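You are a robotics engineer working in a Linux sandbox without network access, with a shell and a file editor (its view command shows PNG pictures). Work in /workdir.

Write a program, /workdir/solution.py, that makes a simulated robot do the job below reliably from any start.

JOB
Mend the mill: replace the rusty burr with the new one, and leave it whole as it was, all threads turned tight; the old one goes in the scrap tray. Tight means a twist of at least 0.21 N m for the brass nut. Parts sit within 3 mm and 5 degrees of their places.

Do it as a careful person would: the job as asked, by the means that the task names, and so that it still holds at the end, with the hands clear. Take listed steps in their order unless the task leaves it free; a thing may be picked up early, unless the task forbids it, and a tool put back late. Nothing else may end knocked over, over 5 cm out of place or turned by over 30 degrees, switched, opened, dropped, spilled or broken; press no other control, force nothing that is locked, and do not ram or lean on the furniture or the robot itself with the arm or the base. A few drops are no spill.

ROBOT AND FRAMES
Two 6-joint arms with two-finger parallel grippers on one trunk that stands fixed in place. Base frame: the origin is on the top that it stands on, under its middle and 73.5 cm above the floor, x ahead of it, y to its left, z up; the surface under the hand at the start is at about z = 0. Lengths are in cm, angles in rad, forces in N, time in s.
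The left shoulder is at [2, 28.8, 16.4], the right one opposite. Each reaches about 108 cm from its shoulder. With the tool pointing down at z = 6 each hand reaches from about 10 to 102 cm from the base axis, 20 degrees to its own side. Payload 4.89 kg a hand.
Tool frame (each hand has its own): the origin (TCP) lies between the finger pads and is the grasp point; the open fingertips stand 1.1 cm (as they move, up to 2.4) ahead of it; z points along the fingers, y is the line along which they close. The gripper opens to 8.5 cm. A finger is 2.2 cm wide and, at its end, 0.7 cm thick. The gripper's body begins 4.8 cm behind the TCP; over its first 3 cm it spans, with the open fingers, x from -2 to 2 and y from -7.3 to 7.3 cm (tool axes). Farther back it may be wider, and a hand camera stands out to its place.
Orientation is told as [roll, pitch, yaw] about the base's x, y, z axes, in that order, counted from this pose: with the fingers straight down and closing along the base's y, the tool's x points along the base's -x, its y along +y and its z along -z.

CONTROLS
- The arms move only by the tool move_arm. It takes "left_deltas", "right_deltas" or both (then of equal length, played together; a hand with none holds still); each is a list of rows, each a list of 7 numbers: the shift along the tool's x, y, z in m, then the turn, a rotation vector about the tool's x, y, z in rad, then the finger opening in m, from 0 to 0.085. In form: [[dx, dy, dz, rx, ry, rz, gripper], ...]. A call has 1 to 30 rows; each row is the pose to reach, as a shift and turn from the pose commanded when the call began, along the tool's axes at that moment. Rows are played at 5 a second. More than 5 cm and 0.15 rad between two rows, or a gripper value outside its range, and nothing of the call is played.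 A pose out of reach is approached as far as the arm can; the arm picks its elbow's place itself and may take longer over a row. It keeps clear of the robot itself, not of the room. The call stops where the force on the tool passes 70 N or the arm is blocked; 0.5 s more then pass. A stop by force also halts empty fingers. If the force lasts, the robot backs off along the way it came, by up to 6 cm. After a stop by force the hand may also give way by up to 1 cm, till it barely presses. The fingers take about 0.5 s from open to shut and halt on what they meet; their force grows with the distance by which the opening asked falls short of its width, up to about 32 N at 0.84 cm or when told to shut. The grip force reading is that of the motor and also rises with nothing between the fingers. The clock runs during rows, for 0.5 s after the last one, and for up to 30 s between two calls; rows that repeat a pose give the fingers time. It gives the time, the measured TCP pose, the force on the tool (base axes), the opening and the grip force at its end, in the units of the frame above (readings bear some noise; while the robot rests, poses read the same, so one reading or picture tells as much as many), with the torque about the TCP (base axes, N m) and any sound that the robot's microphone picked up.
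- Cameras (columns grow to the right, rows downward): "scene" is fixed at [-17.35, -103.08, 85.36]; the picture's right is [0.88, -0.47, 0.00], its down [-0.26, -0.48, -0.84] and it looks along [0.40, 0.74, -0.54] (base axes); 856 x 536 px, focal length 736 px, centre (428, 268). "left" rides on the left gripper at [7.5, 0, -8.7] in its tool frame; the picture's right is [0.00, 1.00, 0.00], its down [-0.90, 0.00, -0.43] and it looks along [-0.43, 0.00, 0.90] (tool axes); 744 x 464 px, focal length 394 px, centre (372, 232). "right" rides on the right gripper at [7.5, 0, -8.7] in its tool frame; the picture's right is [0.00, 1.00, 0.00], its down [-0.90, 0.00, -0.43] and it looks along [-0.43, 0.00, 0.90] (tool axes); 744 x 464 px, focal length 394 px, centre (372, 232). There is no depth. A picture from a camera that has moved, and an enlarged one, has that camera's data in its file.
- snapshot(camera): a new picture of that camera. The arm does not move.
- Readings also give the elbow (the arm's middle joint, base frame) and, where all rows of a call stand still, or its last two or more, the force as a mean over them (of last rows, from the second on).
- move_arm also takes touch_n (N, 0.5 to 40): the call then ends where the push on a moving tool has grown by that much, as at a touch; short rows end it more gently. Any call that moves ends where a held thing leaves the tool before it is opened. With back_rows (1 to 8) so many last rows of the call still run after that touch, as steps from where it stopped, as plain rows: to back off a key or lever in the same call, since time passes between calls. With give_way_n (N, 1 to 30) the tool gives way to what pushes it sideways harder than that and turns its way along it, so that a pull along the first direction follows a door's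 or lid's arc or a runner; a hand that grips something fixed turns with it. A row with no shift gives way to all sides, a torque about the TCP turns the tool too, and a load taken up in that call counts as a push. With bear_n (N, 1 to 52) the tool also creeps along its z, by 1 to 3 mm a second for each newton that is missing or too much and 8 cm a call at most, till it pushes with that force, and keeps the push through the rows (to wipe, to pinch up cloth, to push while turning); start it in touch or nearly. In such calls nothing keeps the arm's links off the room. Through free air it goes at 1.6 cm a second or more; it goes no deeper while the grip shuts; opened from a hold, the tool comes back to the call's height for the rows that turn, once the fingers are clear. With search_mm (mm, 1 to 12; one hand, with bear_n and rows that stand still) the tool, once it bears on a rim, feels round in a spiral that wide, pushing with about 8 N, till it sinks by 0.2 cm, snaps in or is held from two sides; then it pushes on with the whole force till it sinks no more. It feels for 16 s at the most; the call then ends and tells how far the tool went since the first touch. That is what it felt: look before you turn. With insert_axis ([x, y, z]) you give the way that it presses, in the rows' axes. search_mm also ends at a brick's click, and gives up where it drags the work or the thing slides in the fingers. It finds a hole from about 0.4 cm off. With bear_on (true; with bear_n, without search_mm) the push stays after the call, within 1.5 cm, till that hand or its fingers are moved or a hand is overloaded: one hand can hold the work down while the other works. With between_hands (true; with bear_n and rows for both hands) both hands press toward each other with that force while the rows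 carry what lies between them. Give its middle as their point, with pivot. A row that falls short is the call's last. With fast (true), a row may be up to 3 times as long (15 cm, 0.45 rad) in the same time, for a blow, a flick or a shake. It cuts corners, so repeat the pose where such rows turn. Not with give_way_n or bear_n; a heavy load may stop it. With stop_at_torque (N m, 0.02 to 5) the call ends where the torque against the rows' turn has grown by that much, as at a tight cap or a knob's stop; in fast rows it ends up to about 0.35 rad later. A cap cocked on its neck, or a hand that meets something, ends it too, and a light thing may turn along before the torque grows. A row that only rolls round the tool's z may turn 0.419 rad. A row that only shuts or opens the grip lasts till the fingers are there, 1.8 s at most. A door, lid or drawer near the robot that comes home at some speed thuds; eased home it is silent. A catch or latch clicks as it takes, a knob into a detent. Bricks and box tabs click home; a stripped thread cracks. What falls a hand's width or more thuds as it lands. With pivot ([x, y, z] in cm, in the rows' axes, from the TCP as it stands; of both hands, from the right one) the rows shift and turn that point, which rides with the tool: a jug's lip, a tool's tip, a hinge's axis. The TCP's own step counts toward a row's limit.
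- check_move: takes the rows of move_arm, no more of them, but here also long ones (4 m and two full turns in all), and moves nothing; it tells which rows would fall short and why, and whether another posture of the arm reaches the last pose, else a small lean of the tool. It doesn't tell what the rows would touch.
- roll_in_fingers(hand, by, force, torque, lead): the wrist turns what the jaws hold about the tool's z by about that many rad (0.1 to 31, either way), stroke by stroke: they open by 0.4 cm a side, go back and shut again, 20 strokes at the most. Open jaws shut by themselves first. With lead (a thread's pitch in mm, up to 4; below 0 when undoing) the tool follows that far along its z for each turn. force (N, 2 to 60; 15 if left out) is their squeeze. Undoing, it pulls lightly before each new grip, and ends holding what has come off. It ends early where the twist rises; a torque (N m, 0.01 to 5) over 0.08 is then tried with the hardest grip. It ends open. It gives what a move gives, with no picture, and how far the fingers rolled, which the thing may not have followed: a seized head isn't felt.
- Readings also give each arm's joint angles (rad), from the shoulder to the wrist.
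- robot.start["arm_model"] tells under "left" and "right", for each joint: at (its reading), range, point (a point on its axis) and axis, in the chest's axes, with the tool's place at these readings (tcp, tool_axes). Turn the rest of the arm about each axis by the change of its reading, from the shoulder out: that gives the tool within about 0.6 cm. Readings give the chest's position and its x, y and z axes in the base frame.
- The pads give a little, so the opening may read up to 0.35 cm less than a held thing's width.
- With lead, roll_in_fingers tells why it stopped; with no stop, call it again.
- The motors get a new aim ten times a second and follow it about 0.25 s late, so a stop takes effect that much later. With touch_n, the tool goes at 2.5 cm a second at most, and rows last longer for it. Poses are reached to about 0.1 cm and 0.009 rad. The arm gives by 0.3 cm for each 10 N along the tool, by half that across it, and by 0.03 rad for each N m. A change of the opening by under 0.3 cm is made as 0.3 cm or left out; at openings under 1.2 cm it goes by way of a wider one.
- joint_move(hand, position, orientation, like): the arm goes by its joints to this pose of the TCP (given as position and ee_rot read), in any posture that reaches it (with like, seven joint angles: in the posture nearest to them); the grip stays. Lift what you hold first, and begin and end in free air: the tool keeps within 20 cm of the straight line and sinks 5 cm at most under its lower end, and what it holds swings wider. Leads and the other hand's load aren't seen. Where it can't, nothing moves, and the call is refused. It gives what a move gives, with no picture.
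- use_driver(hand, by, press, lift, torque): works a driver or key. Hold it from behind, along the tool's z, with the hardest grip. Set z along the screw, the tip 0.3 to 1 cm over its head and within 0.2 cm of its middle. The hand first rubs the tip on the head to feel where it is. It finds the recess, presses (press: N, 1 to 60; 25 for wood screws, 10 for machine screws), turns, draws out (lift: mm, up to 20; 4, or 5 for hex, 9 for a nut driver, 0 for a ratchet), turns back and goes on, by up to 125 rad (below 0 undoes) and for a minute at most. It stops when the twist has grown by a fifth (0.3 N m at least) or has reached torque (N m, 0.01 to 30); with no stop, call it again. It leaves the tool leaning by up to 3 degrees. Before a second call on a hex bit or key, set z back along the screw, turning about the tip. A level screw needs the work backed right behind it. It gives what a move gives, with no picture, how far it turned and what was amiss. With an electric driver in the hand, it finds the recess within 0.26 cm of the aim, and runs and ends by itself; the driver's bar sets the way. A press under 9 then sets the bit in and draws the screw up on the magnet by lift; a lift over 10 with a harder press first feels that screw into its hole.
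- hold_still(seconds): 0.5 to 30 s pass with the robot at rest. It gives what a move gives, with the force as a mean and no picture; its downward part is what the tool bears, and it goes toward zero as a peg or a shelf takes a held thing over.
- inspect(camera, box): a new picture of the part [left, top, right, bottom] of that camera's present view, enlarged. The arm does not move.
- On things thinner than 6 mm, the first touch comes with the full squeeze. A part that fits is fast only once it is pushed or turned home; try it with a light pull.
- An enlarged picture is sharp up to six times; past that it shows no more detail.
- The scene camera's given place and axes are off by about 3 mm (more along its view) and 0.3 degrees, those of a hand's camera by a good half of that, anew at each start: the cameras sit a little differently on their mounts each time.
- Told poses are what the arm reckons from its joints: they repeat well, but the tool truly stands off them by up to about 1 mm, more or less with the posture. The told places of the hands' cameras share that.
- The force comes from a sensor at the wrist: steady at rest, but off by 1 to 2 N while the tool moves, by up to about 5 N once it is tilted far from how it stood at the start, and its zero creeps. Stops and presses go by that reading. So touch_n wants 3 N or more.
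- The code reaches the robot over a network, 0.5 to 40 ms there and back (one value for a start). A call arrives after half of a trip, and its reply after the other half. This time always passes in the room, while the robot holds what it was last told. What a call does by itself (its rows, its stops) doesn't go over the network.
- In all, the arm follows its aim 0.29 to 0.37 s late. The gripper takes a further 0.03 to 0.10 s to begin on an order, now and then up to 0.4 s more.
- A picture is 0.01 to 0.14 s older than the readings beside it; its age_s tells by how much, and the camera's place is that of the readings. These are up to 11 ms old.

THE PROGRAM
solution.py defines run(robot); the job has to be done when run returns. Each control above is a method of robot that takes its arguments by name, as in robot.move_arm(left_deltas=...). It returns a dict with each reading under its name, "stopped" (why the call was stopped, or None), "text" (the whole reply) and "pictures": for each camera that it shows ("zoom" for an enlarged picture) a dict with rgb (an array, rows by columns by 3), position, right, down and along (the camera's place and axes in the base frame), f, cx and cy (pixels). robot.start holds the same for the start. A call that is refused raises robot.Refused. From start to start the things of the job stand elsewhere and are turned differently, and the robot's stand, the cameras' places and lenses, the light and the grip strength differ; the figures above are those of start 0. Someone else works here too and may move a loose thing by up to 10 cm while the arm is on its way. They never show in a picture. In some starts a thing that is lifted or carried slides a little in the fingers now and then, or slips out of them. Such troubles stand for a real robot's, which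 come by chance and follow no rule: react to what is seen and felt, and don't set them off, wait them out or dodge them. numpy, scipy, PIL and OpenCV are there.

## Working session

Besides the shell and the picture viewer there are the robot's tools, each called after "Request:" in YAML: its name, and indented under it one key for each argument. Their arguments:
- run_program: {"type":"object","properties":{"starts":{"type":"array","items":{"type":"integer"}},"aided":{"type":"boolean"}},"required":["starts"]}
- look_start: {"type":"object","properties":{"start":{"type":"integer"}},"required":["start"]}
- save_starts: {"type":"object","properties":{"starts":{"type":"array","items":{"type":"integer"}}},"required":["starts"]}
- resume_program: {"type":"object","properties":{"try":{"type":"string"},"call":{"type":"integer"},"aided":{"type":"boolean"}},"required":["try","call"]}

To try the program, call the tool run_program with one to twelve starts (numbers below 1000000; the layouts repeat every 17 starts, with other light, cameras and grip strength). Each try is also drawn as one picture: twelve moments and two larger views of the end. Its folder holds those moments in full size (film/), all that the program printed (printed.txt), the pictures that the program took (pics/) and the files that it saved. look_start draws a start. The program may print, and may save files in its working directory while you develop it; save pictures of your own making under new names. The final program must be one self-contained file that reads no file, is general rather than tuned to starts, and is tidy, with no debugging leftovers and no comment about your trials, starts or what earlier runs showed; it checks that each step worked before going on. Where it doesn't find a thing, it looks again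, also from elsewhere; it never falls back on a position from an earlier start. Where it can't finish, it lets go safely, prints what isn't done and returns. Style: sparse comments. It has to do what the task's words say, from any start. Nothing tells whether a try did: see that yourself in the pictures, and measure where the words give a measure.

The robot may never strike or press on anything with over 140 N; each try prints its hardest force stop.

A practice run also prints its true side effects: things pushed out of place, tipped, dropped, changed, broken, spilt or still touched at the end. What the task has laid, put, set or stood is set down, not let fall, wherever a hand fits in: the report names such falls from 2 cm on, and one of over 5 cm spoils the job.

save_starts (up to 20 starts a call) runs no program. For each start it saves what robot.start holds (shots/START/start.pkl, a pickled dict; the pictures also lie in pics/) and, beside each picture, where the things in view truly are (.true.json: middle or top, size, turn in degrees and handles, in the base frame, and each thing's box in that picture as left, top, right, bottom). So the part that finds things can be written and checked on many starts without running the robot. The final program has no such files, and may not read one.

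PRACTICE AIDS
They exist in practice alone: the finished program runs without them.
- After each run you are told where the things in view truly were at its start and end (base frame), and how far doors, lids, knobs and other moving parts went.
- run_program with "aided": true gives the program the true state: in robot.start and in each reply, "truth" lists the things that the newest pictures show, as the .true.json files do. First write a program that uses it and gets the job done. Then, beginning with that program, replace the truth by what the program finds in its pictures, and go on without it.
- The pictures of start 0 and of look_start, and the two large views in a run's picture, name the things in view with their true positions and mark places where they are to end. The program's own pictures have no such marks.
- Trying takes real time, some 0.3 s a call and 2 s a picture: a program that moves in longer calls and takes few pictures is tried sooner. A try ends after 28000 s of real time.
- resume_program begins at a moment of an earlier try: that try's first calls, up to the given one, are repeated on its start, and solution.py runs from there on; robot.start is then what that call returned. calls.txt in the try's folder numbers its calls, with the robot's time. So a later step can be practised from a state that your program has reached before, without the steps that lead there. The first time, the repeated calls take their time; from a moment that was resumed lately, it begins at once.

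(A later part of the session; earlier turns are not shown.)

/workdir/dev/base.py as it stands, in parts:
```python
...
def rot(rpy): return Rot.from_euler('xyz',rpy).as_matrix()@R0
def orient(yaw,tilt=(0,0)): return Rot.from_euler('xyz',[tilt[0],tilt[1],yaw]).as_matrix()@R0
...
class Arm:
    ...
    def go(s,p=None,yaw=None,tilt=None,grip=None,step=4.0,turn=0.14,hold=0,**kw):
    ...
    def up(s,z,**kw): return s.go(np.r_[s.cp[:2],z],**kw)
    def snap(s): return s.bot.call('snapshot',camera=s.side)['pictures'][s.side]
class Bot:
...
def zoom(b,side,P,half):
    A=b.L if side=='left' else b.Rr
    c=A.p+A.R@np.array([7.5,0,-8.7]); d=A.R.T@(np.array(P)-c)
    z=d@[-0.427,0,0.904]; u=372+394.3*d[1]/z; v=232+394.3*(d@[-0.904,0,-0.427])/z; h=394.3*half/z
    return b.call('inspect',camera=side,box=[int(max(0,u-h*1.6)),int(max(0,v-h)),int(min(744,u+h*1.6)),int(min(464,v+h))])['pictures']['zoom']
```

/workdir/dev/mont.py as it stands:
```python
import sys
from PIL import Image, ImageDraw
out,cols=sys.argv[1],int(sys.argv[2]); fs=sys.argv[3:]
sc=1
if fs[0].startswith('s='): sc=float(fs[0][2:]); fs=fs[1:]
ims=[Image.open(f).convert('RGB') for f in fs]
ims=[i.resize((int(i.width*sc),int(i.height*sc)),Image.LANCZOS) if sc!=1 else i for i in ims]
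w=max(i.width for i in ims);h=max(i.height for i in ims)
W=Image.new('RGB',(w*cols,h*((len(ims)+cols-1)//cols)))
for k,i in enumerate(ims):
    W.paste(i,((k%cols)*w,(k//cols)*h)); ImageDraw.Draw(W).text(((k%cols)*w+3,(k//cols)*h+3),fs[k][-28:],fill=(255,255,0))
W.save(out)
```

View /workdir/pics/b.png

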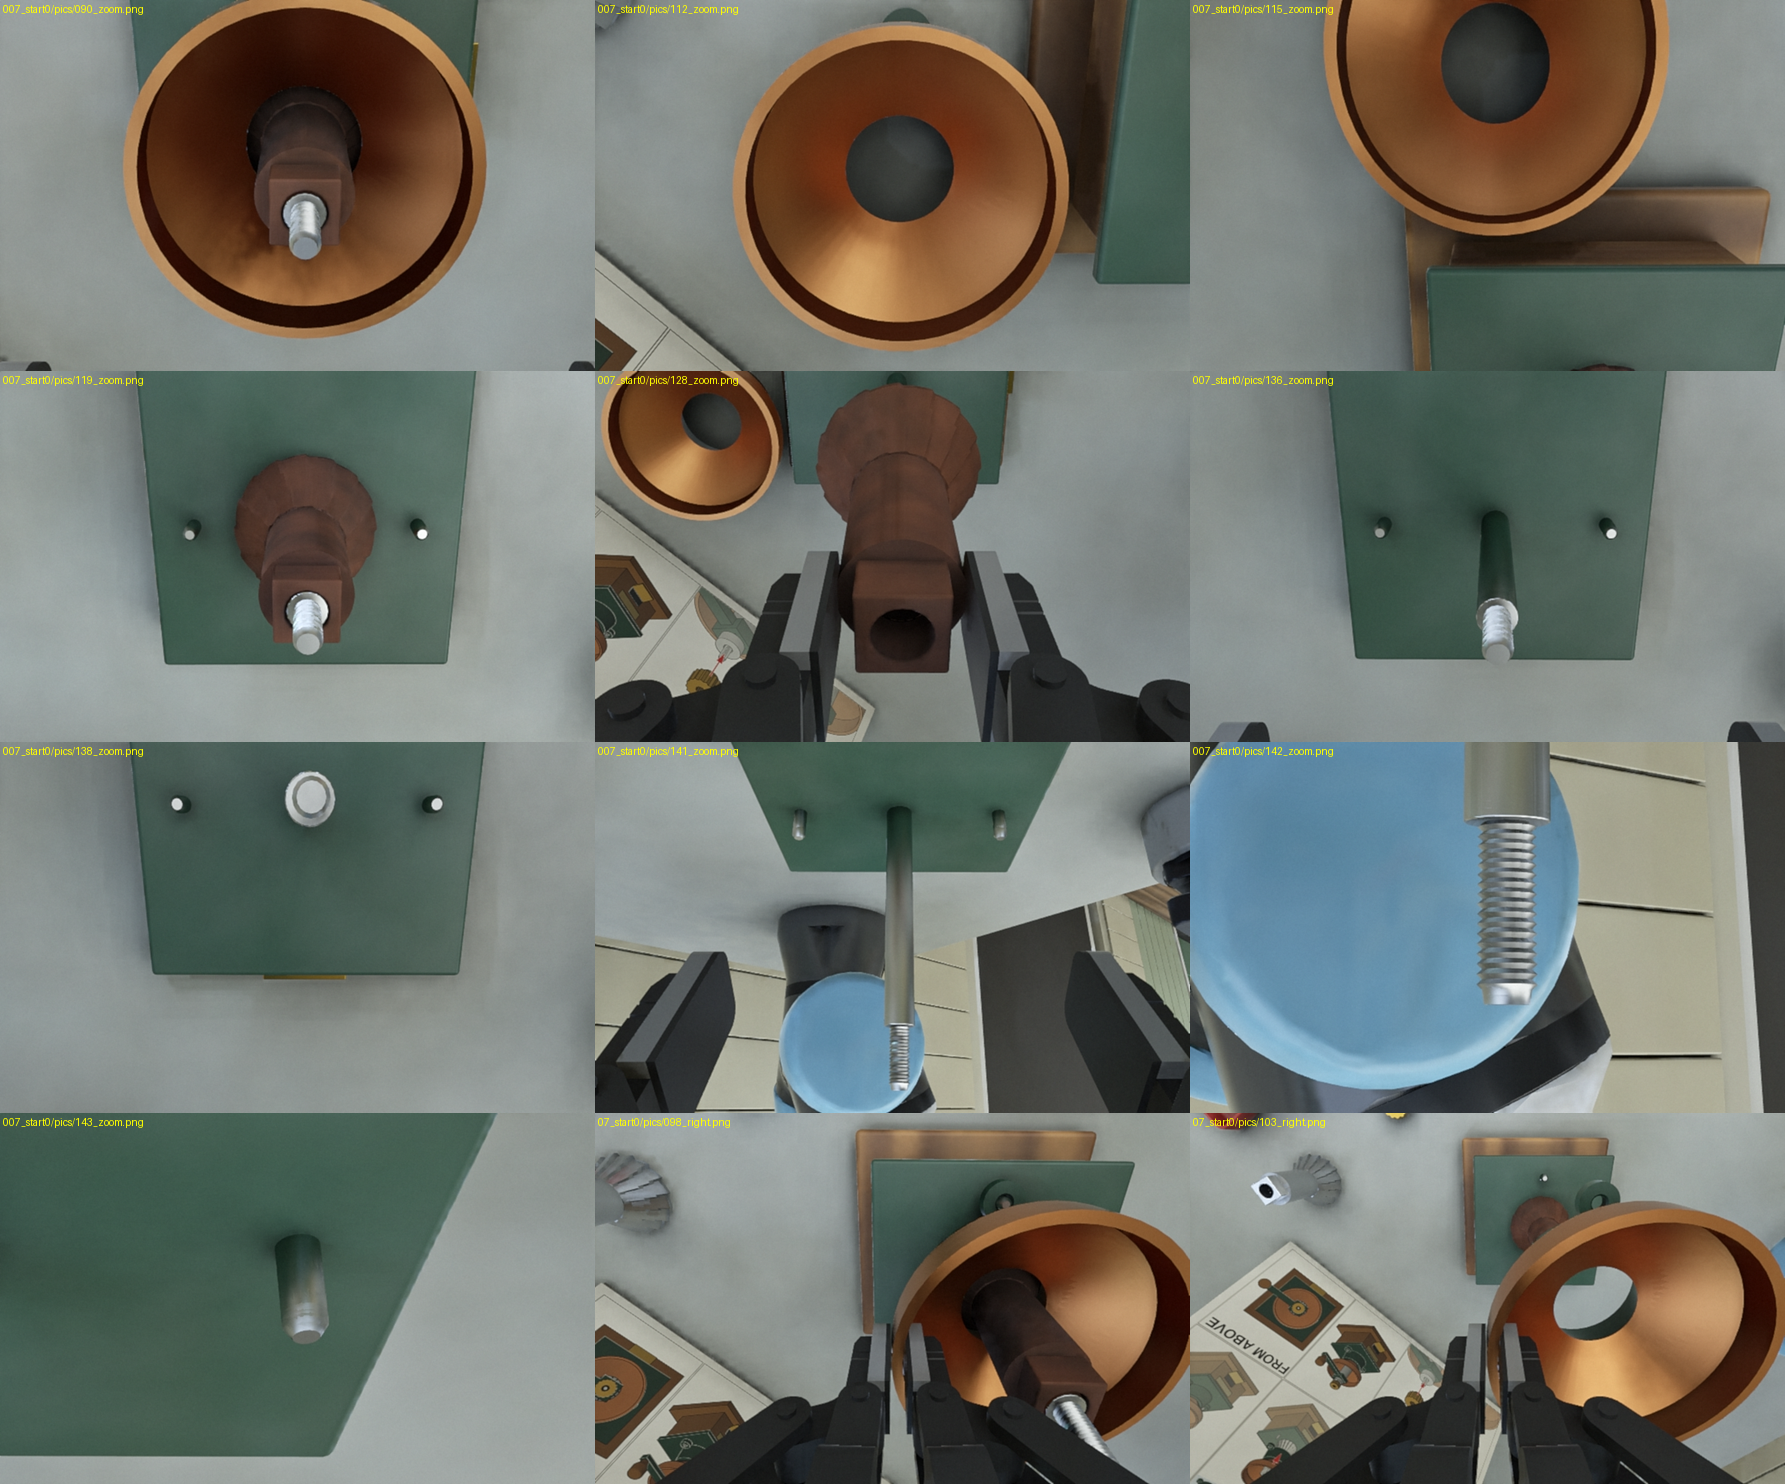

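```bash
cd /workdir; python3 dev/mont.py pics/b.png 4 s=0.55 $(for i in 1 2 3 4 5 6 7 8 9 10 11 12 13 14 15 16; do echo shots/$i/pics/000_right.png; done); python3 -c "
import pickle,numpy as np
for n in range(0,17,3):
    s=pickle.load(open(f'shots/{n}/start.pkl','rb'))
    for h in ('left','right'):
        p=s['pictures'][h]; m=s['arm_model'][h]; R=np.array(m['tool_axes']).T; C=np.array(s['chest axes']).T
        R=C@R
        print(n,h,np.round(R.T@(p['position']-s[h+'_position']),2),np.round(R.T@p['along'],4),np.round(R.T@p['right'],4),s['chest position'],m['point'][0])
"
```

```text
0 left [ 7.58 -0.02 -8.74] [-0.4292  0.0013  0.9032] [ 3.0e-04  1.0e+00 -1.3e-03] [0.01, 0.0, 16.41] [6.0, 42.0, 0.0]
0 right [ 7.58  0.03 -8.76] [-0.4293  0.0013  0.9031] [ 5.0e-04  1.0e+00 -1.2e-03] [0.01, 0.0, 16.41] [6.0, -42.0, 0.0]
3 left [ 7.45 -0.02 -8.75] [-0.4306  0.0011  0.9026] [ 1.0e-04  1.0e+00 -1.2e-03] [-0.02, 0.02, 16.41] [6.0, 42.0, 0.0]
3 right [ 7.51 -0.06 -8.71] [-0.4308  0.0014  0.9024] [ 7.0e-04  1.0e+00 -1.2e-03] [-0.02, 0.02, 16.41] [6.0, -42.0, 0.0]
6 left [ 7.58  0.01 -8.73] [-0.4317 -0.0011  0.902 ] [-1.e-03  1.e+00  8.e-04] [-0.01, 0.03, 16.38] [6.0, 42.0, 0.0]
6 right [ 7.54  0.03 -8.75] [-0.4315 -0.001   0.9021] [-1.2e-03  1.0e+00  6.0e-04] [-0.01, 0.03, 16.38] [6.0, -42.0, 0.0]
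9 left [ 7.59 -0.   -8.75] [-4.309e-01 -3.000e-04  9.024e-01] [6.e-04 1.e+00 6.e-04] [-0.01, 0.0, 16.39] [6.0, 42.0, 0.0]
9 right [ 7.56  0.04 -8.74] [-4.309e-01 -1.000e-04  9.024e-01] [8.e-04 1.e+00 5.e-04] [-0.01, 0.0, 16.39] [6.0, -42.0, 0.0]
12 left [ 7.54 -0.05 -8.74] [-4.292e-01  1.000e-04  9.032e-01] [ 3.e-04  1.e+00 -0.e+00] [-0.0, -0.01, 16.4] [6.0, 42.0, 0.0]
12 right [ 7.6  -0.05 -8.71] [-4.293e-01  1.000e-04  9.032e-01] [2.e-04 1.e+00 1.e-04] [-0.0, -0.01, 16.4] [6.0, -42.0, 0.0]
15 left [ 7.47  0.01 -8.76] [-0.4299 -0.      0.9028] [7.e-04 1.e+00 5.e-04] [-0.0, 0.0, 16.42] [6.0, 42.0, 0.0]
15 right [ 7.48 -0.02 -8.76] [-4.298e-01 -3.000e-04  9.029e-01] [9.e-04 1.e+00 7.e-04] [-0.0, 0.0, 16.42] [6.0, -42.0, 0.0]
```

View /workdir/pics/b.png

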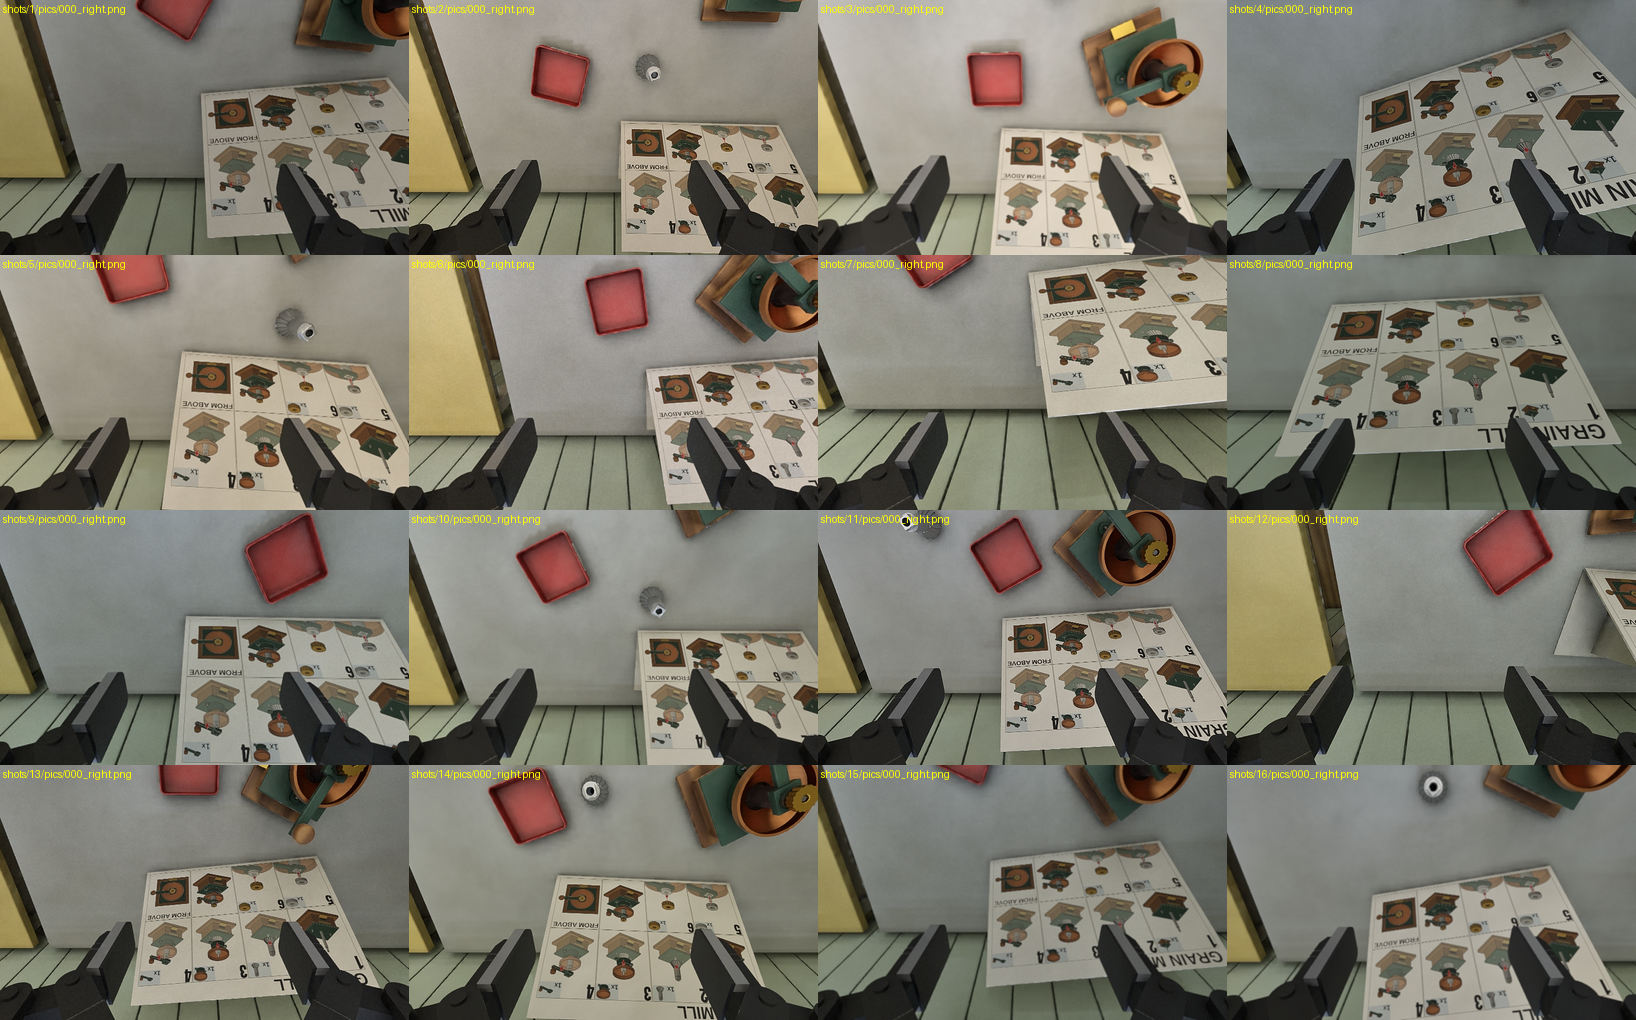

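```bash
cd /workdir; tail -1 runs/007_start0/calls.txt; cat >> dev/base.py <<'EOF'
LOG=[]
def keep(b,pic,tag):
    LOG.append(dict(tag=tag,pic=pic,last={k:v for k,v in b.last.items() if k not in('pictures','text','arm_model')}))
    pickle.dump(LOG,open('log.pkl','wb'))
def view(b,P,dist,az,el,half,tag):
    A=b.Rr; tilt=(0,np.radians(el-64.6)); R=orient(az,tilt); al=R@[-0.43,0,0.903]
    p=np.array(P)-al*dist-R@[7.54,0,-8.74]
    A.up(max(A.cp[2],p[2],28)); A.go(np.r_[p[:2],A.cp[2]],az,tilt); A.go(p,hold=1)
    keep(b,zoom(b,'right',P,half),tag)
EOF
cat > dev/e5.py <<'EOF'
def run(robot):
    b=Bot(robot); A=b.Rr; A.grip=8.5; b.verbose=False
    M=np.array([26.7,7.1,0])
    for az in (3.0,1.5,0,-1.5):
        view(b,M+12*Z,32,az,64.6,11,'base'); keep(b,zoom(b,'right',M+19.5*Z,2.5),'stud')
    view(b,M+8*Z,40,0.73,35,12,'base')
    H=np.array([38.5,0,0])
    view(b,H+4*Z,36,1.3,35,6.5,'hopper'); view(b,H+4*Z,36,2.3,35,6.5,'hopper'); view(b,H+4*Z,30,2.6,55,6.5,'hopper'); view(b,H+4*Z,30,0.7,80,6.5,'hopper')
    B=np.array([41.5,-14.7,0])
    view(b,B+5*Z,34,0,35,6,'burr'); view(b,B+5*Z,26,0,64.6,5,'burr'); view(b,B+5*Z,26,1.5,64.6,5,'burr'); view(b,B+9*Z,22,1.5,88,2.5,'burr')
    C=np.array([16.3,-12,0])
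    view(b,C+2*Z,34,1.57,30,5,'crank'); view(b,C+2*Z,24,1.57,64.6,5,'crank'); view(b,C+2*Z,24,1.57,88,5,'crank'); view(b,C+1*Z+[4.4,0,0],24,2.5,50,2.6,'spacer')
    N=np.array([28.2,-12,0])
    view(b,N+1*Z,22,1.57,64.6,2.4,'nut'); view(b,N+1*Z,22,1.57,88,2.4,'nut')
    view(b,[35.6,-28.1,2],34,1.57,50,9,'tray')
    A.up(35); A.go([30,0,52],0,(0,0.44),hold=1); keep(b,A.snap(),'top')
EOF
cat dev/base.py dev/e5.py > solution.py
```

```text
127 348.9 s move_arm
```

Request:
resume_program:
  try: "007_start0"
  call: 127
  aided: true

```text
start 0: the program crashed; ended at 416 s after 58 calls; force stops 0; side effects: none; picture: runs/008_start0/film.png
truly, at the start (base frame, cm): mill base middle [26.7, 7.1, 10.3], turned -138.0 degrees; new burr middle [41.5, -14.7, 4.9], turned 68.0 degrees; mill hopper middle [26.7, 7.1, 12.2], turned -138.0 degrees; mill crank middle [23.1, 3.9, 18.9], turned -138.0 degrees; spacer middle [26.7, 7.1, 18.8], turned -138.0 degrees; brass nut middle [26.7, 7.1, 20.1], turned -138.0 degrees; rusty burr middle [26.7, 7.1, 13.4], turned -138.0 degrees; mill scrap top [35.6, -28.1, 0.4], turned -105.0 degrees; leaflet middle [61.5, 6.7, 13.3], turned -94.0 degrees
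truly, at the end (base frame, cm): mill base middle [26.7, 7.1, 10.3], turned -138.0 degrees; new burr middle [41.5, -14.7, 4.9], turned 68.0 degrees; mill hopper middle [38.6, 0.0, 3.7], turned -139.0 degrees; mill crank middle [16.3, -12.0, 2.1], turned 180.0 degrees; spacer middle [20.6, -12.2, 1.9], turned -178.0 degrees; brass nut middle [28.2, -12.0, 0.9], turned -144.0 degrees; rusty burr middle [35.5, -28.1, 5.3], turned -138.0 degrees; mill scrap top [35.6, -28.1, 0.4], turned -105.0 degrees; scrap tray middle [35.6, -28.1, 1.4], turned -105.0 degrees
Traceback (most recent call last):
  File "solution.py", line 78, in run
    view(b,C+2*Z,34,1.57,30,5,'crank'); view(b,C+2*Z,24,1.57,64.6,5,'crank'); view(b,C+2*Z,24,1.57,88,5,'crank'); view(b,C+1*Z+[4.4,0,0],24,2.5,50,2.6,'spacer')
    ~~~~^^^^^^^^^^^^^^^^^^^^^^^^^^^^^^
  File "solution.py", line 65, in view
    A.up(max(A.cp[2],p[2],28)); A.go(np.r_[p[:2],A.cp[2]],az,tilt); A.go(p,hold=1)
                                ~~~~^^^^^^^^^^^^^^^^^^^^^^^^^^^^^^
  File "solution.py", line 30, in go
    if 'out of reach' in o['text']: raise RuntimeError(o['text'])
                                    ^^^^^^^^^^^^^^^^^^^^^^^^^^^^^
RuntimeError: time: 415.9
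left_position: [39.95, 45.02, 41.97]
left_ee_rot: [0.001, -0.002, -0.002]
left_contact_force: [-0.2, 0.2, 0.2]
left_torque: [-0.01, -0.03, 0.02]
left_gripper_width: 8.53
left_grasp_force: 0.0
left_joint angles: [-0.492, -0.398, 0.0, 1.695, 1.3, 1.571, -0.494]
left_elbow: [-8.2, 33.59, 55.6]
right_position: [19.73, -27.76, 27.9]
right_ee_rot: [-0.002, -0.466, 1.56]
right_contact_force: [0.1, -0.7, -2.0]
right_torque: [0.23, 0.0, -0.01]
right_gripper_width: 8.53
right_grasp_force: 0.1
right_joint angles: [-1.047, -1.159, 0.0, 2.192, 0.625, 1.337, -2.655]
right_elbow: [-12.9, -7.91, 33.4]
right hand out of reach, approached as far as the arm can: row 7 (row 7: the arm would meet the robot's body; short by 0.4 cm and 0.017 rad)
right joints allow a turn about the tool's z of: [0.0, 0.0]
chest position: [0.02, 0.0, 16.41]
chest axes: [[1.0, 0.0, 0.0], [0.0, 1.0, 0.0], [0.0, 0.0, 1.0]]
```

```bash
cd /workdir; python3 - <<'EOF'
s=open('dev/e5.py').read().split('\n')
i=[k for k,l in enumerate(s) if 'C=np.array' in l][0]
s=s[:2]+s[i:]
s='\n'.join(s).replace("34,1.57,30,5","34,-1.57,35,5").replace("24,2.5,50","24,-1.4,50").replace("24,1.57,","24,-1.57,").replace("34,1.57,50,9","34,3,50,9")
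open('dev/e6.py','w').write(s)
EOF
cat dev/base.py dev/e6.py > solution.py; tail -5 runs/008_start0/calls.txt; ls runs/008_start0
```

```text
181 410.7 s move_arm
182 412.1 s move_arm
183 412.2 s inspect
184 413.4 s move_arm
185 415.9 s move_arm
calls.txt
film
film.png
log.pkl
pics
printed.txt
solution.py
```

Request:
resume_program:
  try: "007_start0"
  call: 127
  aided: true

```text
start 0: the program ran to its end; ended at 403 s after 34 calls; force stops 0; side effects: none; picture: runs/009_start0/film.png
truly, at the start (base frame, cm): mill base middle [26.7, 7.1, 10.3], turned -138.0 degrees; new burr middle [41.5, -14.7, 4.9], turned 68.0 degrees; mill hopper middle [26.7, 7.1, 12.2], turned -138.0 degrees; mill crank middle [23.1, 3.9, 18.9], turned -138.0 degrees; spacer middle [26.7, 7.1, 18.8], turned -138.0 degrees; brass nut middle [26.7, 7.1, 20.1], turned -138.0 degrees; rusty burr middle [26.7, 7.1, 13.4], turned -138.0 degrees; mill scrap top [35.6, -28.1, 0.4], turned -105.0 degrees; leaflet middle [61.5, 6.7, 13.3], turned -94.0 degrees
truly, at the end (base frame, cm): mill base middle [26.7, 7.1, 10.3], turned -138.0 degrees; new burr middle [41.5, -14.7, 4.9], turned 68.0 degrees; mill hopper middle [38.6, 0.0, 3.7], turned -139.0 degrees; mill crank middle [16.3, -12.0, 2.1], turned 180.0 degrees; spacer middle [20.6, -12.2, 1.9], turned -178.0 degrees; brass nut middle [28.2, -12.0, 0.9], turned -144.0 degrees; rusty burr middle [35.5, -28.1, 5.3], turned -138.0 degrees; mill scrap top [35.6, -28.1, 0.4], turned -105.0 degrees
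```

```bash
cd /workdir; python3 - <<'EOF'
import pickle,numpy as np,sys
from PIL import Image,ImageDraw
sys.path.insert(0,'dev')
from base import rot
L=pickle.load(open('runs/008_start0/log.pkl','rb'))+pickle.load(open('runs/009_start0/log.pkl','rb'))
pickle.dump(L,open('dev/geo.pkl','wb'))
for k,e in enumerate(L):
    p=e['pic']; R=rot(e['last']['right_ee_rot'])
    print(k,e['tag'],np.round(R.T@(p['position']-e['last']['right_position']),2),np.round(R.T@p['along'],4),np.round(R.T@p['right'],4),p['f'])
sel=[8,9,10,13,14,16,17,18,19,20,22,24]
W=Image.new('RGB',(595*3,371*4))
for i,k in enumerate(sel):
    im=Image.fromarray(L[k]['pic']['rgb']).resize((595,371),Image.LANCZOS); ImageDraw.Draw(im).text((3,3),str(k),fill=(255,255,0)); W.paste(im,((i%3)*595,(i//3)*371))
W.save('pics/b.png')
EOF
```

```text
0 base [ 7.44  0.02 -8.76] [-0.4319 -0.0019  0.9019] [-8.0e-04  1.0e+00  1.7e-03] 672.6
1 stud [ 7.44  0.02 -8.77] [-0.4319 -0.0019  0.9019] [-8.0e-04  1.0e+00  1.7e-03] 2315.7
2 base [ 7.48  0.08 -8.72] [-0.4318  0.0016  0.9019] [ 9.0000e-04  1.0001e+00 -1.3000e-03] 674.3
3 stud [ 7.48  0.08 -8.72] [-0.4318  0.0016  0.9019] [ 9.0000e-04  1.0001e+00 -1.3000e-03] 2328.1
4 base [ 7.58  0.01 -8.75] [-0.4292  0.0014  0.9032] [ 5.0e-04  1.0e+00 -1.2e-03] 672.6
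5 stud [ 7.58  0.01 -8.75] [-0.4292  0.0014  0.9032] [ 6.0e-04  1.0e+00 -1.2e-03] 2345.4
6 base [ 7.55 -0.06 -8.74] [-0.429  -0.0016  0.9033] [-3.0000e-04  1.0001e+00  1.7000e-03] 672.6
7 stud [ 7.55 -0.06 -8.74] [-0.429  -0.0016  0.9033] [-3.0000e-04  1.0001e+00  1.6000e-03] 2315.7
8 base [ 7.55  0.04 -8.76] [-0.4298  0.0021  0.9029] [-3.0e-04  1.0e+00 -2.4e-03] 768.7
9 hopper [ 7.5   0.1  -8.73] [-4.309e-01  1.000e-04  9.025e-01] [-1.e-03  1.e+00 -7.e-04] 1279.3
10 hopper [ 7.44  0.02 -8.73] [-0.4315  0.0018  0.9021] [ 8.0e-04  1.0e+00 -1.5e-03] 1279.3
11 hopper [ 7.43  0.02 -8.72] [-4.315e-01 -6.000e-04  9.022e-01] [7.000e-04 9.999e-01 1.100e-03] 1069.8
12 hopper [ 7.55  0.06 -8.72] [-0.4305  0.0018  0.9025] [ 1.000e-04  9.999e-01 -1.900e-03] 1069.8
13 burr [ 7.57  0.04 -8.77] [-0.4291  0.0018  0.9033] [ 1.e-04  1.e+00 -2.e-03] 1306.7
14 burr [ 7.59  0.01 -8.76] [-0.4299  0.0019  0.9029] [ 5.0e-04  1.0e+00 -1.9e-03] 1203.6
15 burr [ 7.49  0.1  -8.75] [-0.4309  0.0017  0.9024] [ 8.0000e-04  1.0001e+00 -1.5000e-03] 1203.6
16 burr [ 7.51  0.06 -8.72] [-0.4328  0.0013  0.9015] [ 7.e-04  1.e+00 -1.e-03] 2032.7
17 crank [ 7.51 -0.07 -8.75] [-4.287e-01  4.000e-04  9.034e-01] [1.9e-03 1.0e+00 5.0e-04] 1577.1
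18 crank [ 7.52 -0.07 -8.77] [-4.297e-01 -4.000e-04  9.030e-01] [7.e-04 1.e+00 8.e-04] 1102.0
19 crank [ 7.53 -0.09 -8.75] [-4.290e-01 -3.000e-04  9.033e-01] [-5.e-04  1.e+00  1.e-04] 1108.7
20 spacer [ 7.54 -0.06 -8.77] [-4.283e-01 -9.000e-04  9.036e-01] [-2.000e-04  9.999e-01  1.000e-03] 2127.2
21 nut [ 7.49  0.08 -8.72] [-0.432   0.0016  0.9019] [ 0.0011  1.     -0.0011] 2125.6
22 nut [ 7.5   0.07 -8.75] [-0.4309  0.0013  0.9024] [ 1.3e-03  1.0e+00 -8.0e-04] 2110.3
23 tray [ 7.44 -0.02 -8.71] [-4.321e-01  2.000e-04  9.019e-01] [1.300e-03 9.999e-01 3.000e-04] 871.1
24 top [ 7.6   0.03 -8.7 ] [-0.4301  0.0014  0.9027] [ 1.3e-03  1.0e+00 -9.0e-04] 394.3
```

View /workdir/pics/b.png

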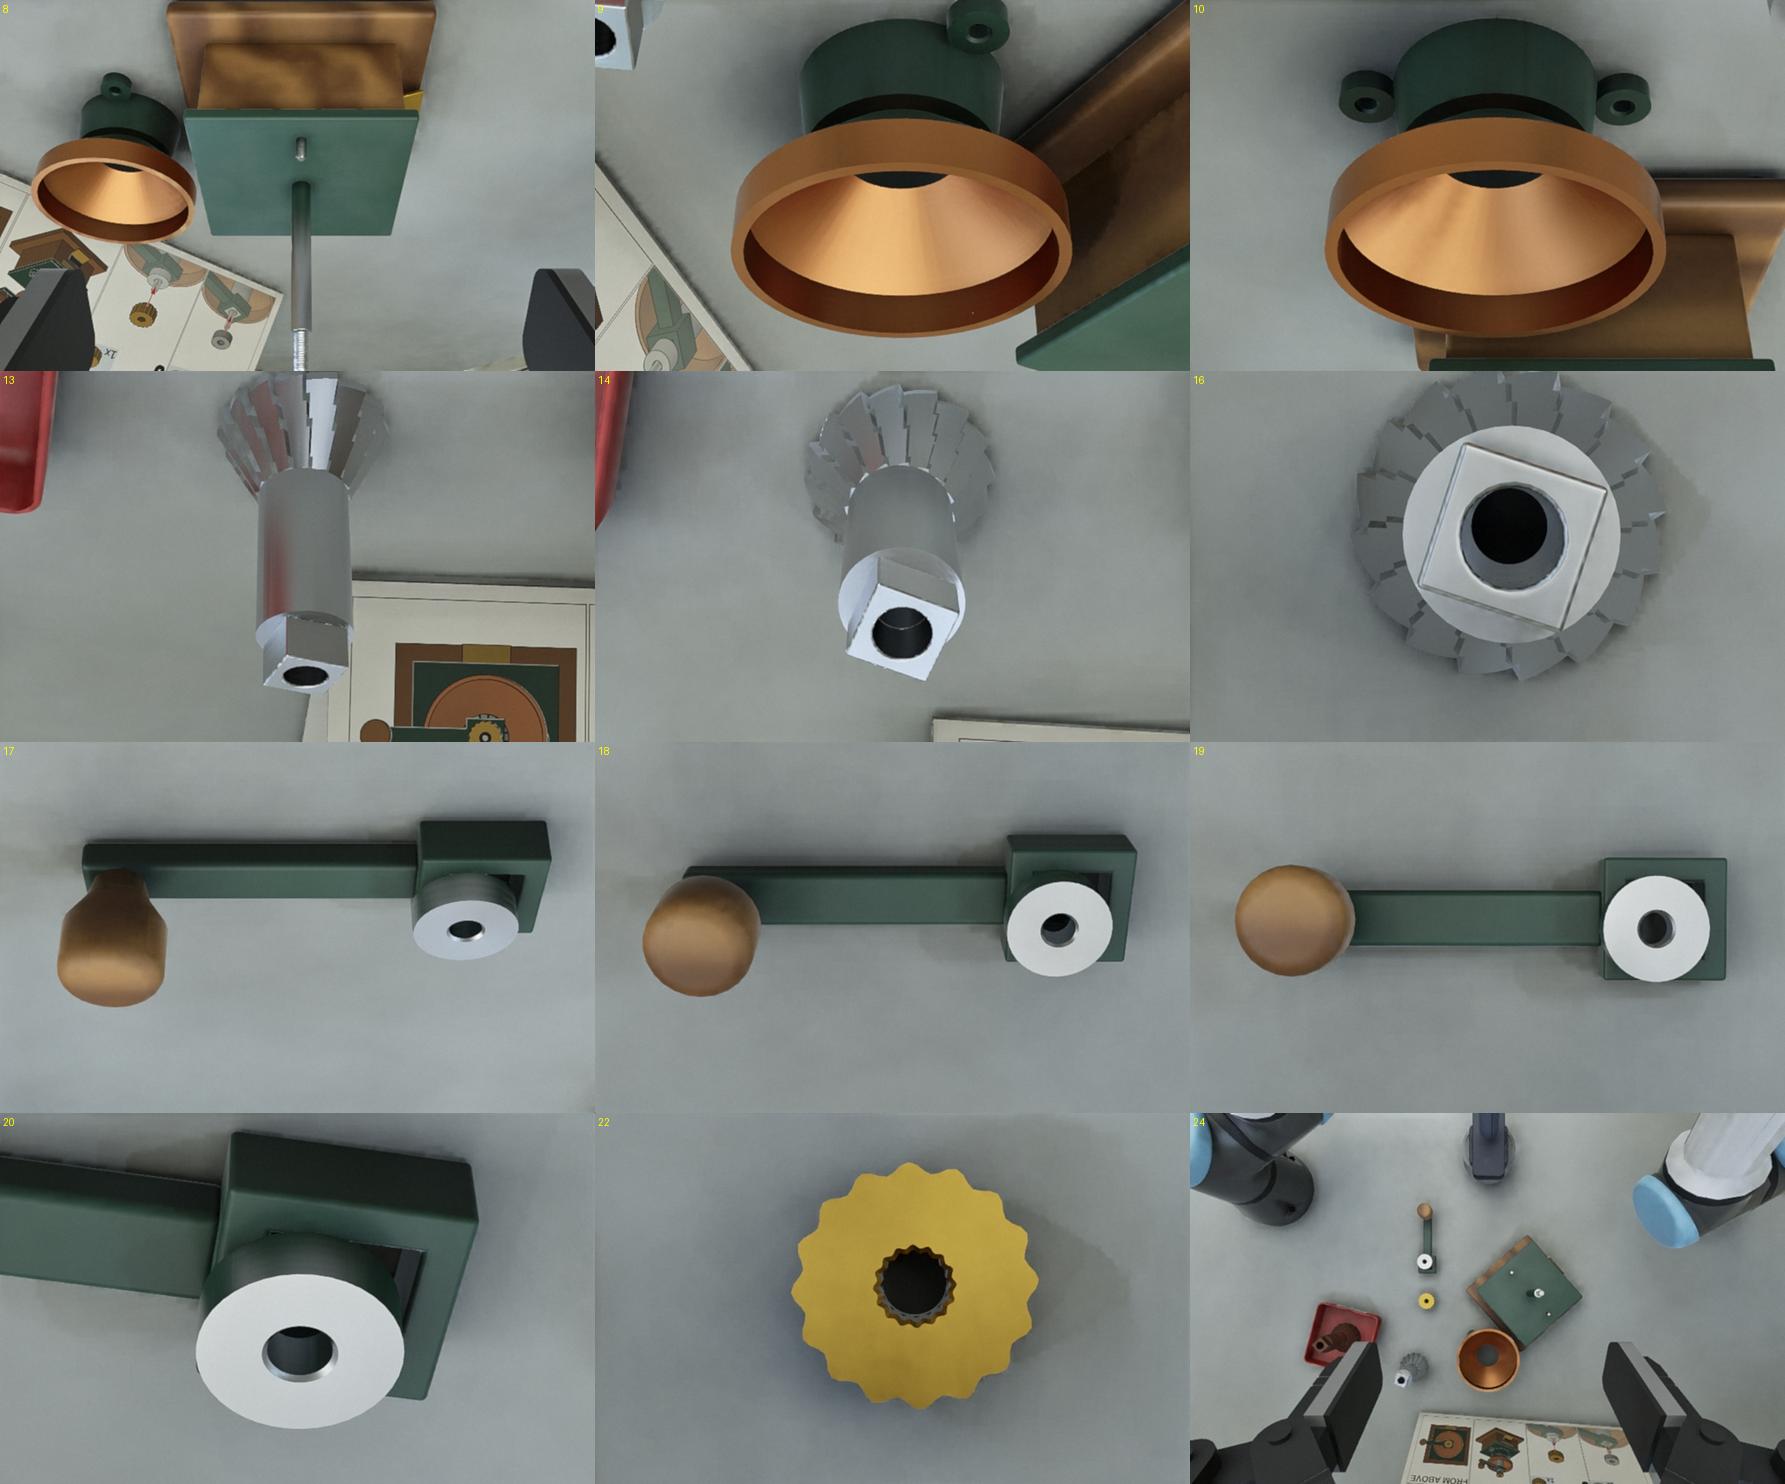

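```bash
cd /workdir; python3 - <<'EOF'
import pickle,numpy as np,sys
sys.path.insert(0,'dev')
from base import *
from scipy.optimize import least_squares
L=pickle.load(open('dev/geo.pkl','rb'))
def res(x):
    out=[]
    for e in L:
        p=e['pic']; C=np.array([p['right'],p['down'],p['along']]).T
        a=x[6]; Mo=np.array([[0,1,0],[-np.cos(a),0,-np.sin(a)],[-np.sin(a),0,np.cos(a)]]).T
        Rt=C@Mo.T
        out+=list((p['position']-Rt@x[:3]-e['last']['right_position']-x[3:6])*10)
        out+=list((Rot.from_matrix(Rt@rot(e['last']['right_ee_rot']).T).as_rotvec()-x[7:10])*1e3)
    return np.array(out)
r=least_squares(res,[7.5,0,-8.7,0,0,0,0.444,0,0,0]); print(r.x.round(4)); print(r.fun.reshape(-1,6).std(0).round(2), abs(r.fun.reshape(-1,6)).max(0).round(2))
EOF
```

```text
[ 7.5100e+00  5.6000e-03 -8.7291e+00 -8.4800e-02  3.2100e-02  1.4600e-02
  4.4490e-01  1.4000e-03  1.2000e-03  4.0000e-04]
[0.1  0.12 0.16 0.53 0.43 0.71] [0.23 0.22 0.34 1.27 0.94 1.24]
```

```bash
cd /workdir; cat > dev/geo_fit.py <<'EOF'
import pickle,numpy as np,cv2,sys,json
from scipy.spatial.transform import Rotation as Rot
from scipy.optimize import least_squares
from scipy.ndimage import gaussian_filter1d
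a=0.4449; MOUNT=np.array([[0,1,0],[-np.cos(a),0,-np.sin(a)],[-np.sin(a),0,np.cos(a)]]).T; AT=np.array([7.51,0,-8.73])
class View:
    def __init__(s,p):
        s.rgb=p['rgb']; s.img=p['rgb'].astype(np.float32); s.f=p['f']; s.c0=np.array([p['cx'],p['cy']])-.5
        s.R=Rot.from_matrix(np.array([p['right'],p['down'],p['along']]).T).as_matrix()@MOUNT.T; s.p=np.array(p['position'])-s.R@AT
    def cam(s,cal): return s.p+s.R@(AT+cal[:3]), s.R@Rot.from_rotvec(cal[3:]).as_matrix()@MOUNT
    def proj(s,X,cal):
        c,R=s.cam(cal); d=(X-c)@R; return s.c0+s.f*d[:,:2]/d[:,2:]
def load(path):
    from PIL import Image
    p=json.load(open(path[:-3]+'json')); p['rgb']=np.array(Image.open(path).convert('RGB')); return View(p)
def ring(r,z,x=0,n=48):
    t=np.arange(n)*2*np.pi/n; return np.c_[x+r*np.cos(t),r*np.sin(t),z+0*t],np.c_[-np.sin(t),np.cos(t),0*t]
def seg(A,B,n=14):
    A,B=np.array(A,float),np.array(B,float); t=np.linspace(.1,.9,n)[:,None]; return A+t*(B-A),np.tile((B-A)/np.linalg.norm(B-A),(n,1))
def sq(h,z,n=14):
    c=[(h,h,z),(-h,h,z),(-h,-h,z),(h,-h,z)]; e=[seg(c[i],c[(i+1)%4],n) for i in range(4)]; return np.vstack([q[0] for q in e]),np.vstack([q[1] for q in e])
def hidden(X,c,solids):
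    d=c-X; d/=np.linalg.norm(d,axis=1)[:,None]; P=X[:,None]+d[:,None]*np.arange(.15,16,.12)[None,:,None]; h=np.zeros(len(X),bool)
    for s in solids:
        if s[0]=='box': h|=((P>np.array(s[1])+.04)&(P<np.array(s[2])-.04)).all(2).any(1)
        else:
            _,x,z0,z1,r0,r1,i0,i1=s; t=(P[...,2]-z0)/(z1-z0); r=np.hypot(P[...,0]-x,P[...,1])
            h|=((P[...,2]>z0+.03)&(P[...,2]<z1-.03)&(r<r0+t*(r1-r0)-.04)&(r>i0+t*(i1-i0)+(.04 if i0 else -1))).any(1)
    return h
def find(v,uv,n,L):
    s=np.arange(-L-4,L+5); t=np.c_[-n[:,1],n[:,0]]; prof=0
    for k in (-2,0,2):
        P=(uv[:,None]+n[:,None]*s[None,:,None]+k*t[:,None]).astype(np.float32); prof=prof+cv2.remap(v.img,P[...,0],P[...,1],cv2.INTER_LINEAR,borderMode=cv2.BORDER_REPLICATE)/3
    g=np.linalg.norm(gaussian_filter1d(prof,1.,axis=1,order=1),axis=2)
    pk=(g[:,1:-1]>=g[:,:-2])&(g[:,1:-1]>g[:,2:])&(g[:,1:-1]>2.5)&(abs(s[1:-1])<=L)
    sc=pk*np.sqrt(g[:,1:-1])*np.exp(-.5*(s[1:-1]/(.6*L))**2); j=sc.argmax(1)+1; i=np.arange(len(uv))
    A,B,C=g[i,j-1],g[i,j],g[i,j+1]; return s[j]+.5*(A-C)/np.minimum(A-2*B+C,-1e-6), sc.max(1)>0
CAL=['c0','c1','c2','c3','c4','c5']
def fit(jobs,P,free,Ls=(14,9,6,4,3),sig={},draw=None):
    """jobs: (view, builder); builder(P)->(pose, edges, solids)"""
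    P=dict(P); P0=dict(P)
    def world(b,P):
        (x,y,z,yaw),E,S=b(P); R=Rot.from_euler('z',yaw).as_matrix(); o=np.array([x,y,z])
        return np.vstack([e[0] for e in E])@R.T+o,np.vstack([e[1] for e in E])@R.T,R,o,S
    for L in Ls:
        cal=np.array([P[k] for k in CAL]); M=[]
        for v,b in jobs:
            X,T,R,o,S=world(b,P); uv=v.proj(X,cal); t=v.proj(X+.01*T,cal)-uv; t/=np.linalg.norm(t,axis=1)[:,None]; n=np.c_[-t[:,1],t[:,0]]
            vis=~hidden((X-o)@R,(v.cam(cal)[0]-o)@R,S)&(uv>3).all(1)&(uv<np.array(v.img.shape[1::-1])-3).all(1)
            d,ok=find(v,uv,n,L); M.append((vis&ok,uv+n*d[:,None],n,vis))
        def res(x):
            Q={**P,**dict(zip(free,x))}; cal=np.array([Q[k] for k in CAL]); r=[]
            for (v,b),(ok,q,n,_) in zip(jobs,M): r.append(((v.proj(world(b,Q)[0],cal)-q)*n).sum(1)[ok])
            return np.concatenate(r+[[(Q[k]-P0[k])/s for k,s in sig.items()]])
        r=least_squares(res,[P[k] for k in free],loss='cauchy',f_scale=max(.7,L/5),x_scale='jac',max_nfev=15); P.update(zip(free,r.x))
    print('median px',np.median(abs(r.fun)).round(2),{k:round(float(P[k]),4 if k in CAL else 3) for k in free})
    if draw:
        ims=[]; cal=np.array([P[k] for k in CAL])
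        for (v,b),m in zip(jobs,M):
            im=v.rgb.copy(); uv=v.proj(world(b,P)[0],cal); e=abs(((uv-m[1])*m[2]).sum(1))
            for q,g in zip(uv[m[3]],(m[0]&(e<1.2))[m[3]]): cv2.circle(im,tuple(np.round(q).astype(int)),2,(0,255,0) if g else (255,0,255),-1)
            ims.append(cv2.resize(im,(595,371),interpolation=cv2.INTER_AREA))
        draw+=ims
    return P
def sheet(ims,path,cols=3):
    ims=list(ims)
    while len(ims)%cols: ims.append(ims[0]*0)
    cv2.imwrite(path,np.vstack([np.hstack(ims[i:i+cols]) for i in range(0,len(ims),cols)])[...,::-1])
EOF
cat > dev/g1.py <<'EOF'
import sys; sys.path.insert(0,'dev')
from geo_fit import *
V=[View(e['pic']) for e in pickle.load(open('dev/geo.pkl','rb'))]
P=dict(zip(CAL,[0]*6)); P.update(x=26.7,y=7.1,yaw=np.radians(-138),h=6.6,zp=8.5,px=4.8,pr=.2,pz=10.,sr=.28,sz=20.7,hr=.6,hz=18.1)
def base(P):
    return (P['x'],P['y'],0,P['yaw']),[sq(P['h'],P['zp']),ring(P['pr'],P['pz'],P['px'],10),ring(P['pr'],P['pz'],-P['px'],10),ring(P['sr'],P['sz'],0,16),ring(P['hr'],P['hz'],0,24)],[('rev',0,8.5,P['hz'],.6,.6,0,0),('rev',0,P['hz'],20.5,.4,.4,0,0)]
D=[1][:0]; D=[np.zeros((371,595,3),np.uint8)]
jobs=[(V[k],base) for k in range(9)]+[(load('runs/007_start0/pics/%d_zoom.png'%k),base) for k in (136,138,141)]
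P=fit(jobs,P,['x','y','yaw','h']+CAL,Ls=(30,20,12),sig=dict(zip(CAL,[.1]*3+[.002]*3)))
P=fit(jobs,P,['x','y','yaw','h','zp','px','pr','pz','sr','hr','hz']+CAL,Ls=(12,8,6,4,3),sig=dict(zip(CAL,[.1]*3+[.002]*3)),draw=D)
sheet([D[1+k] for k in (0,1,4,5,8,11)],'pics/b.png'); pickle.dump(P,open('dev/P.pkl','wb'))
EOF
python3 dev/g1.py
```

```text
median px 1.34 {'x': 26.542, 'y': 7.101, 'yaw': -2.41, 'h': 6.576, 'c0': -0.1904, 'c1': -0.1752, 'c2': 0.0732, 'c3': 0.0011, 'c4': -0.003, 'c5': 0.0012}
median px 0.41 {'x': 26.544, 'y': 7.103, 'yaw': -2.409, 'h': 6.612, 'zp': 8.334, 'px': 4.692, 'pr': 0.183, 'pz': 9.936, 'sr': 0.303, 'hr': 0.59, 'hz': 18.386, 'c0': -0.2826, 'c1': -0.1536, 'c2': 0.0057, 'c3': 0.0023, 'c4': 0.0017, 'c5': 0.0004}
```

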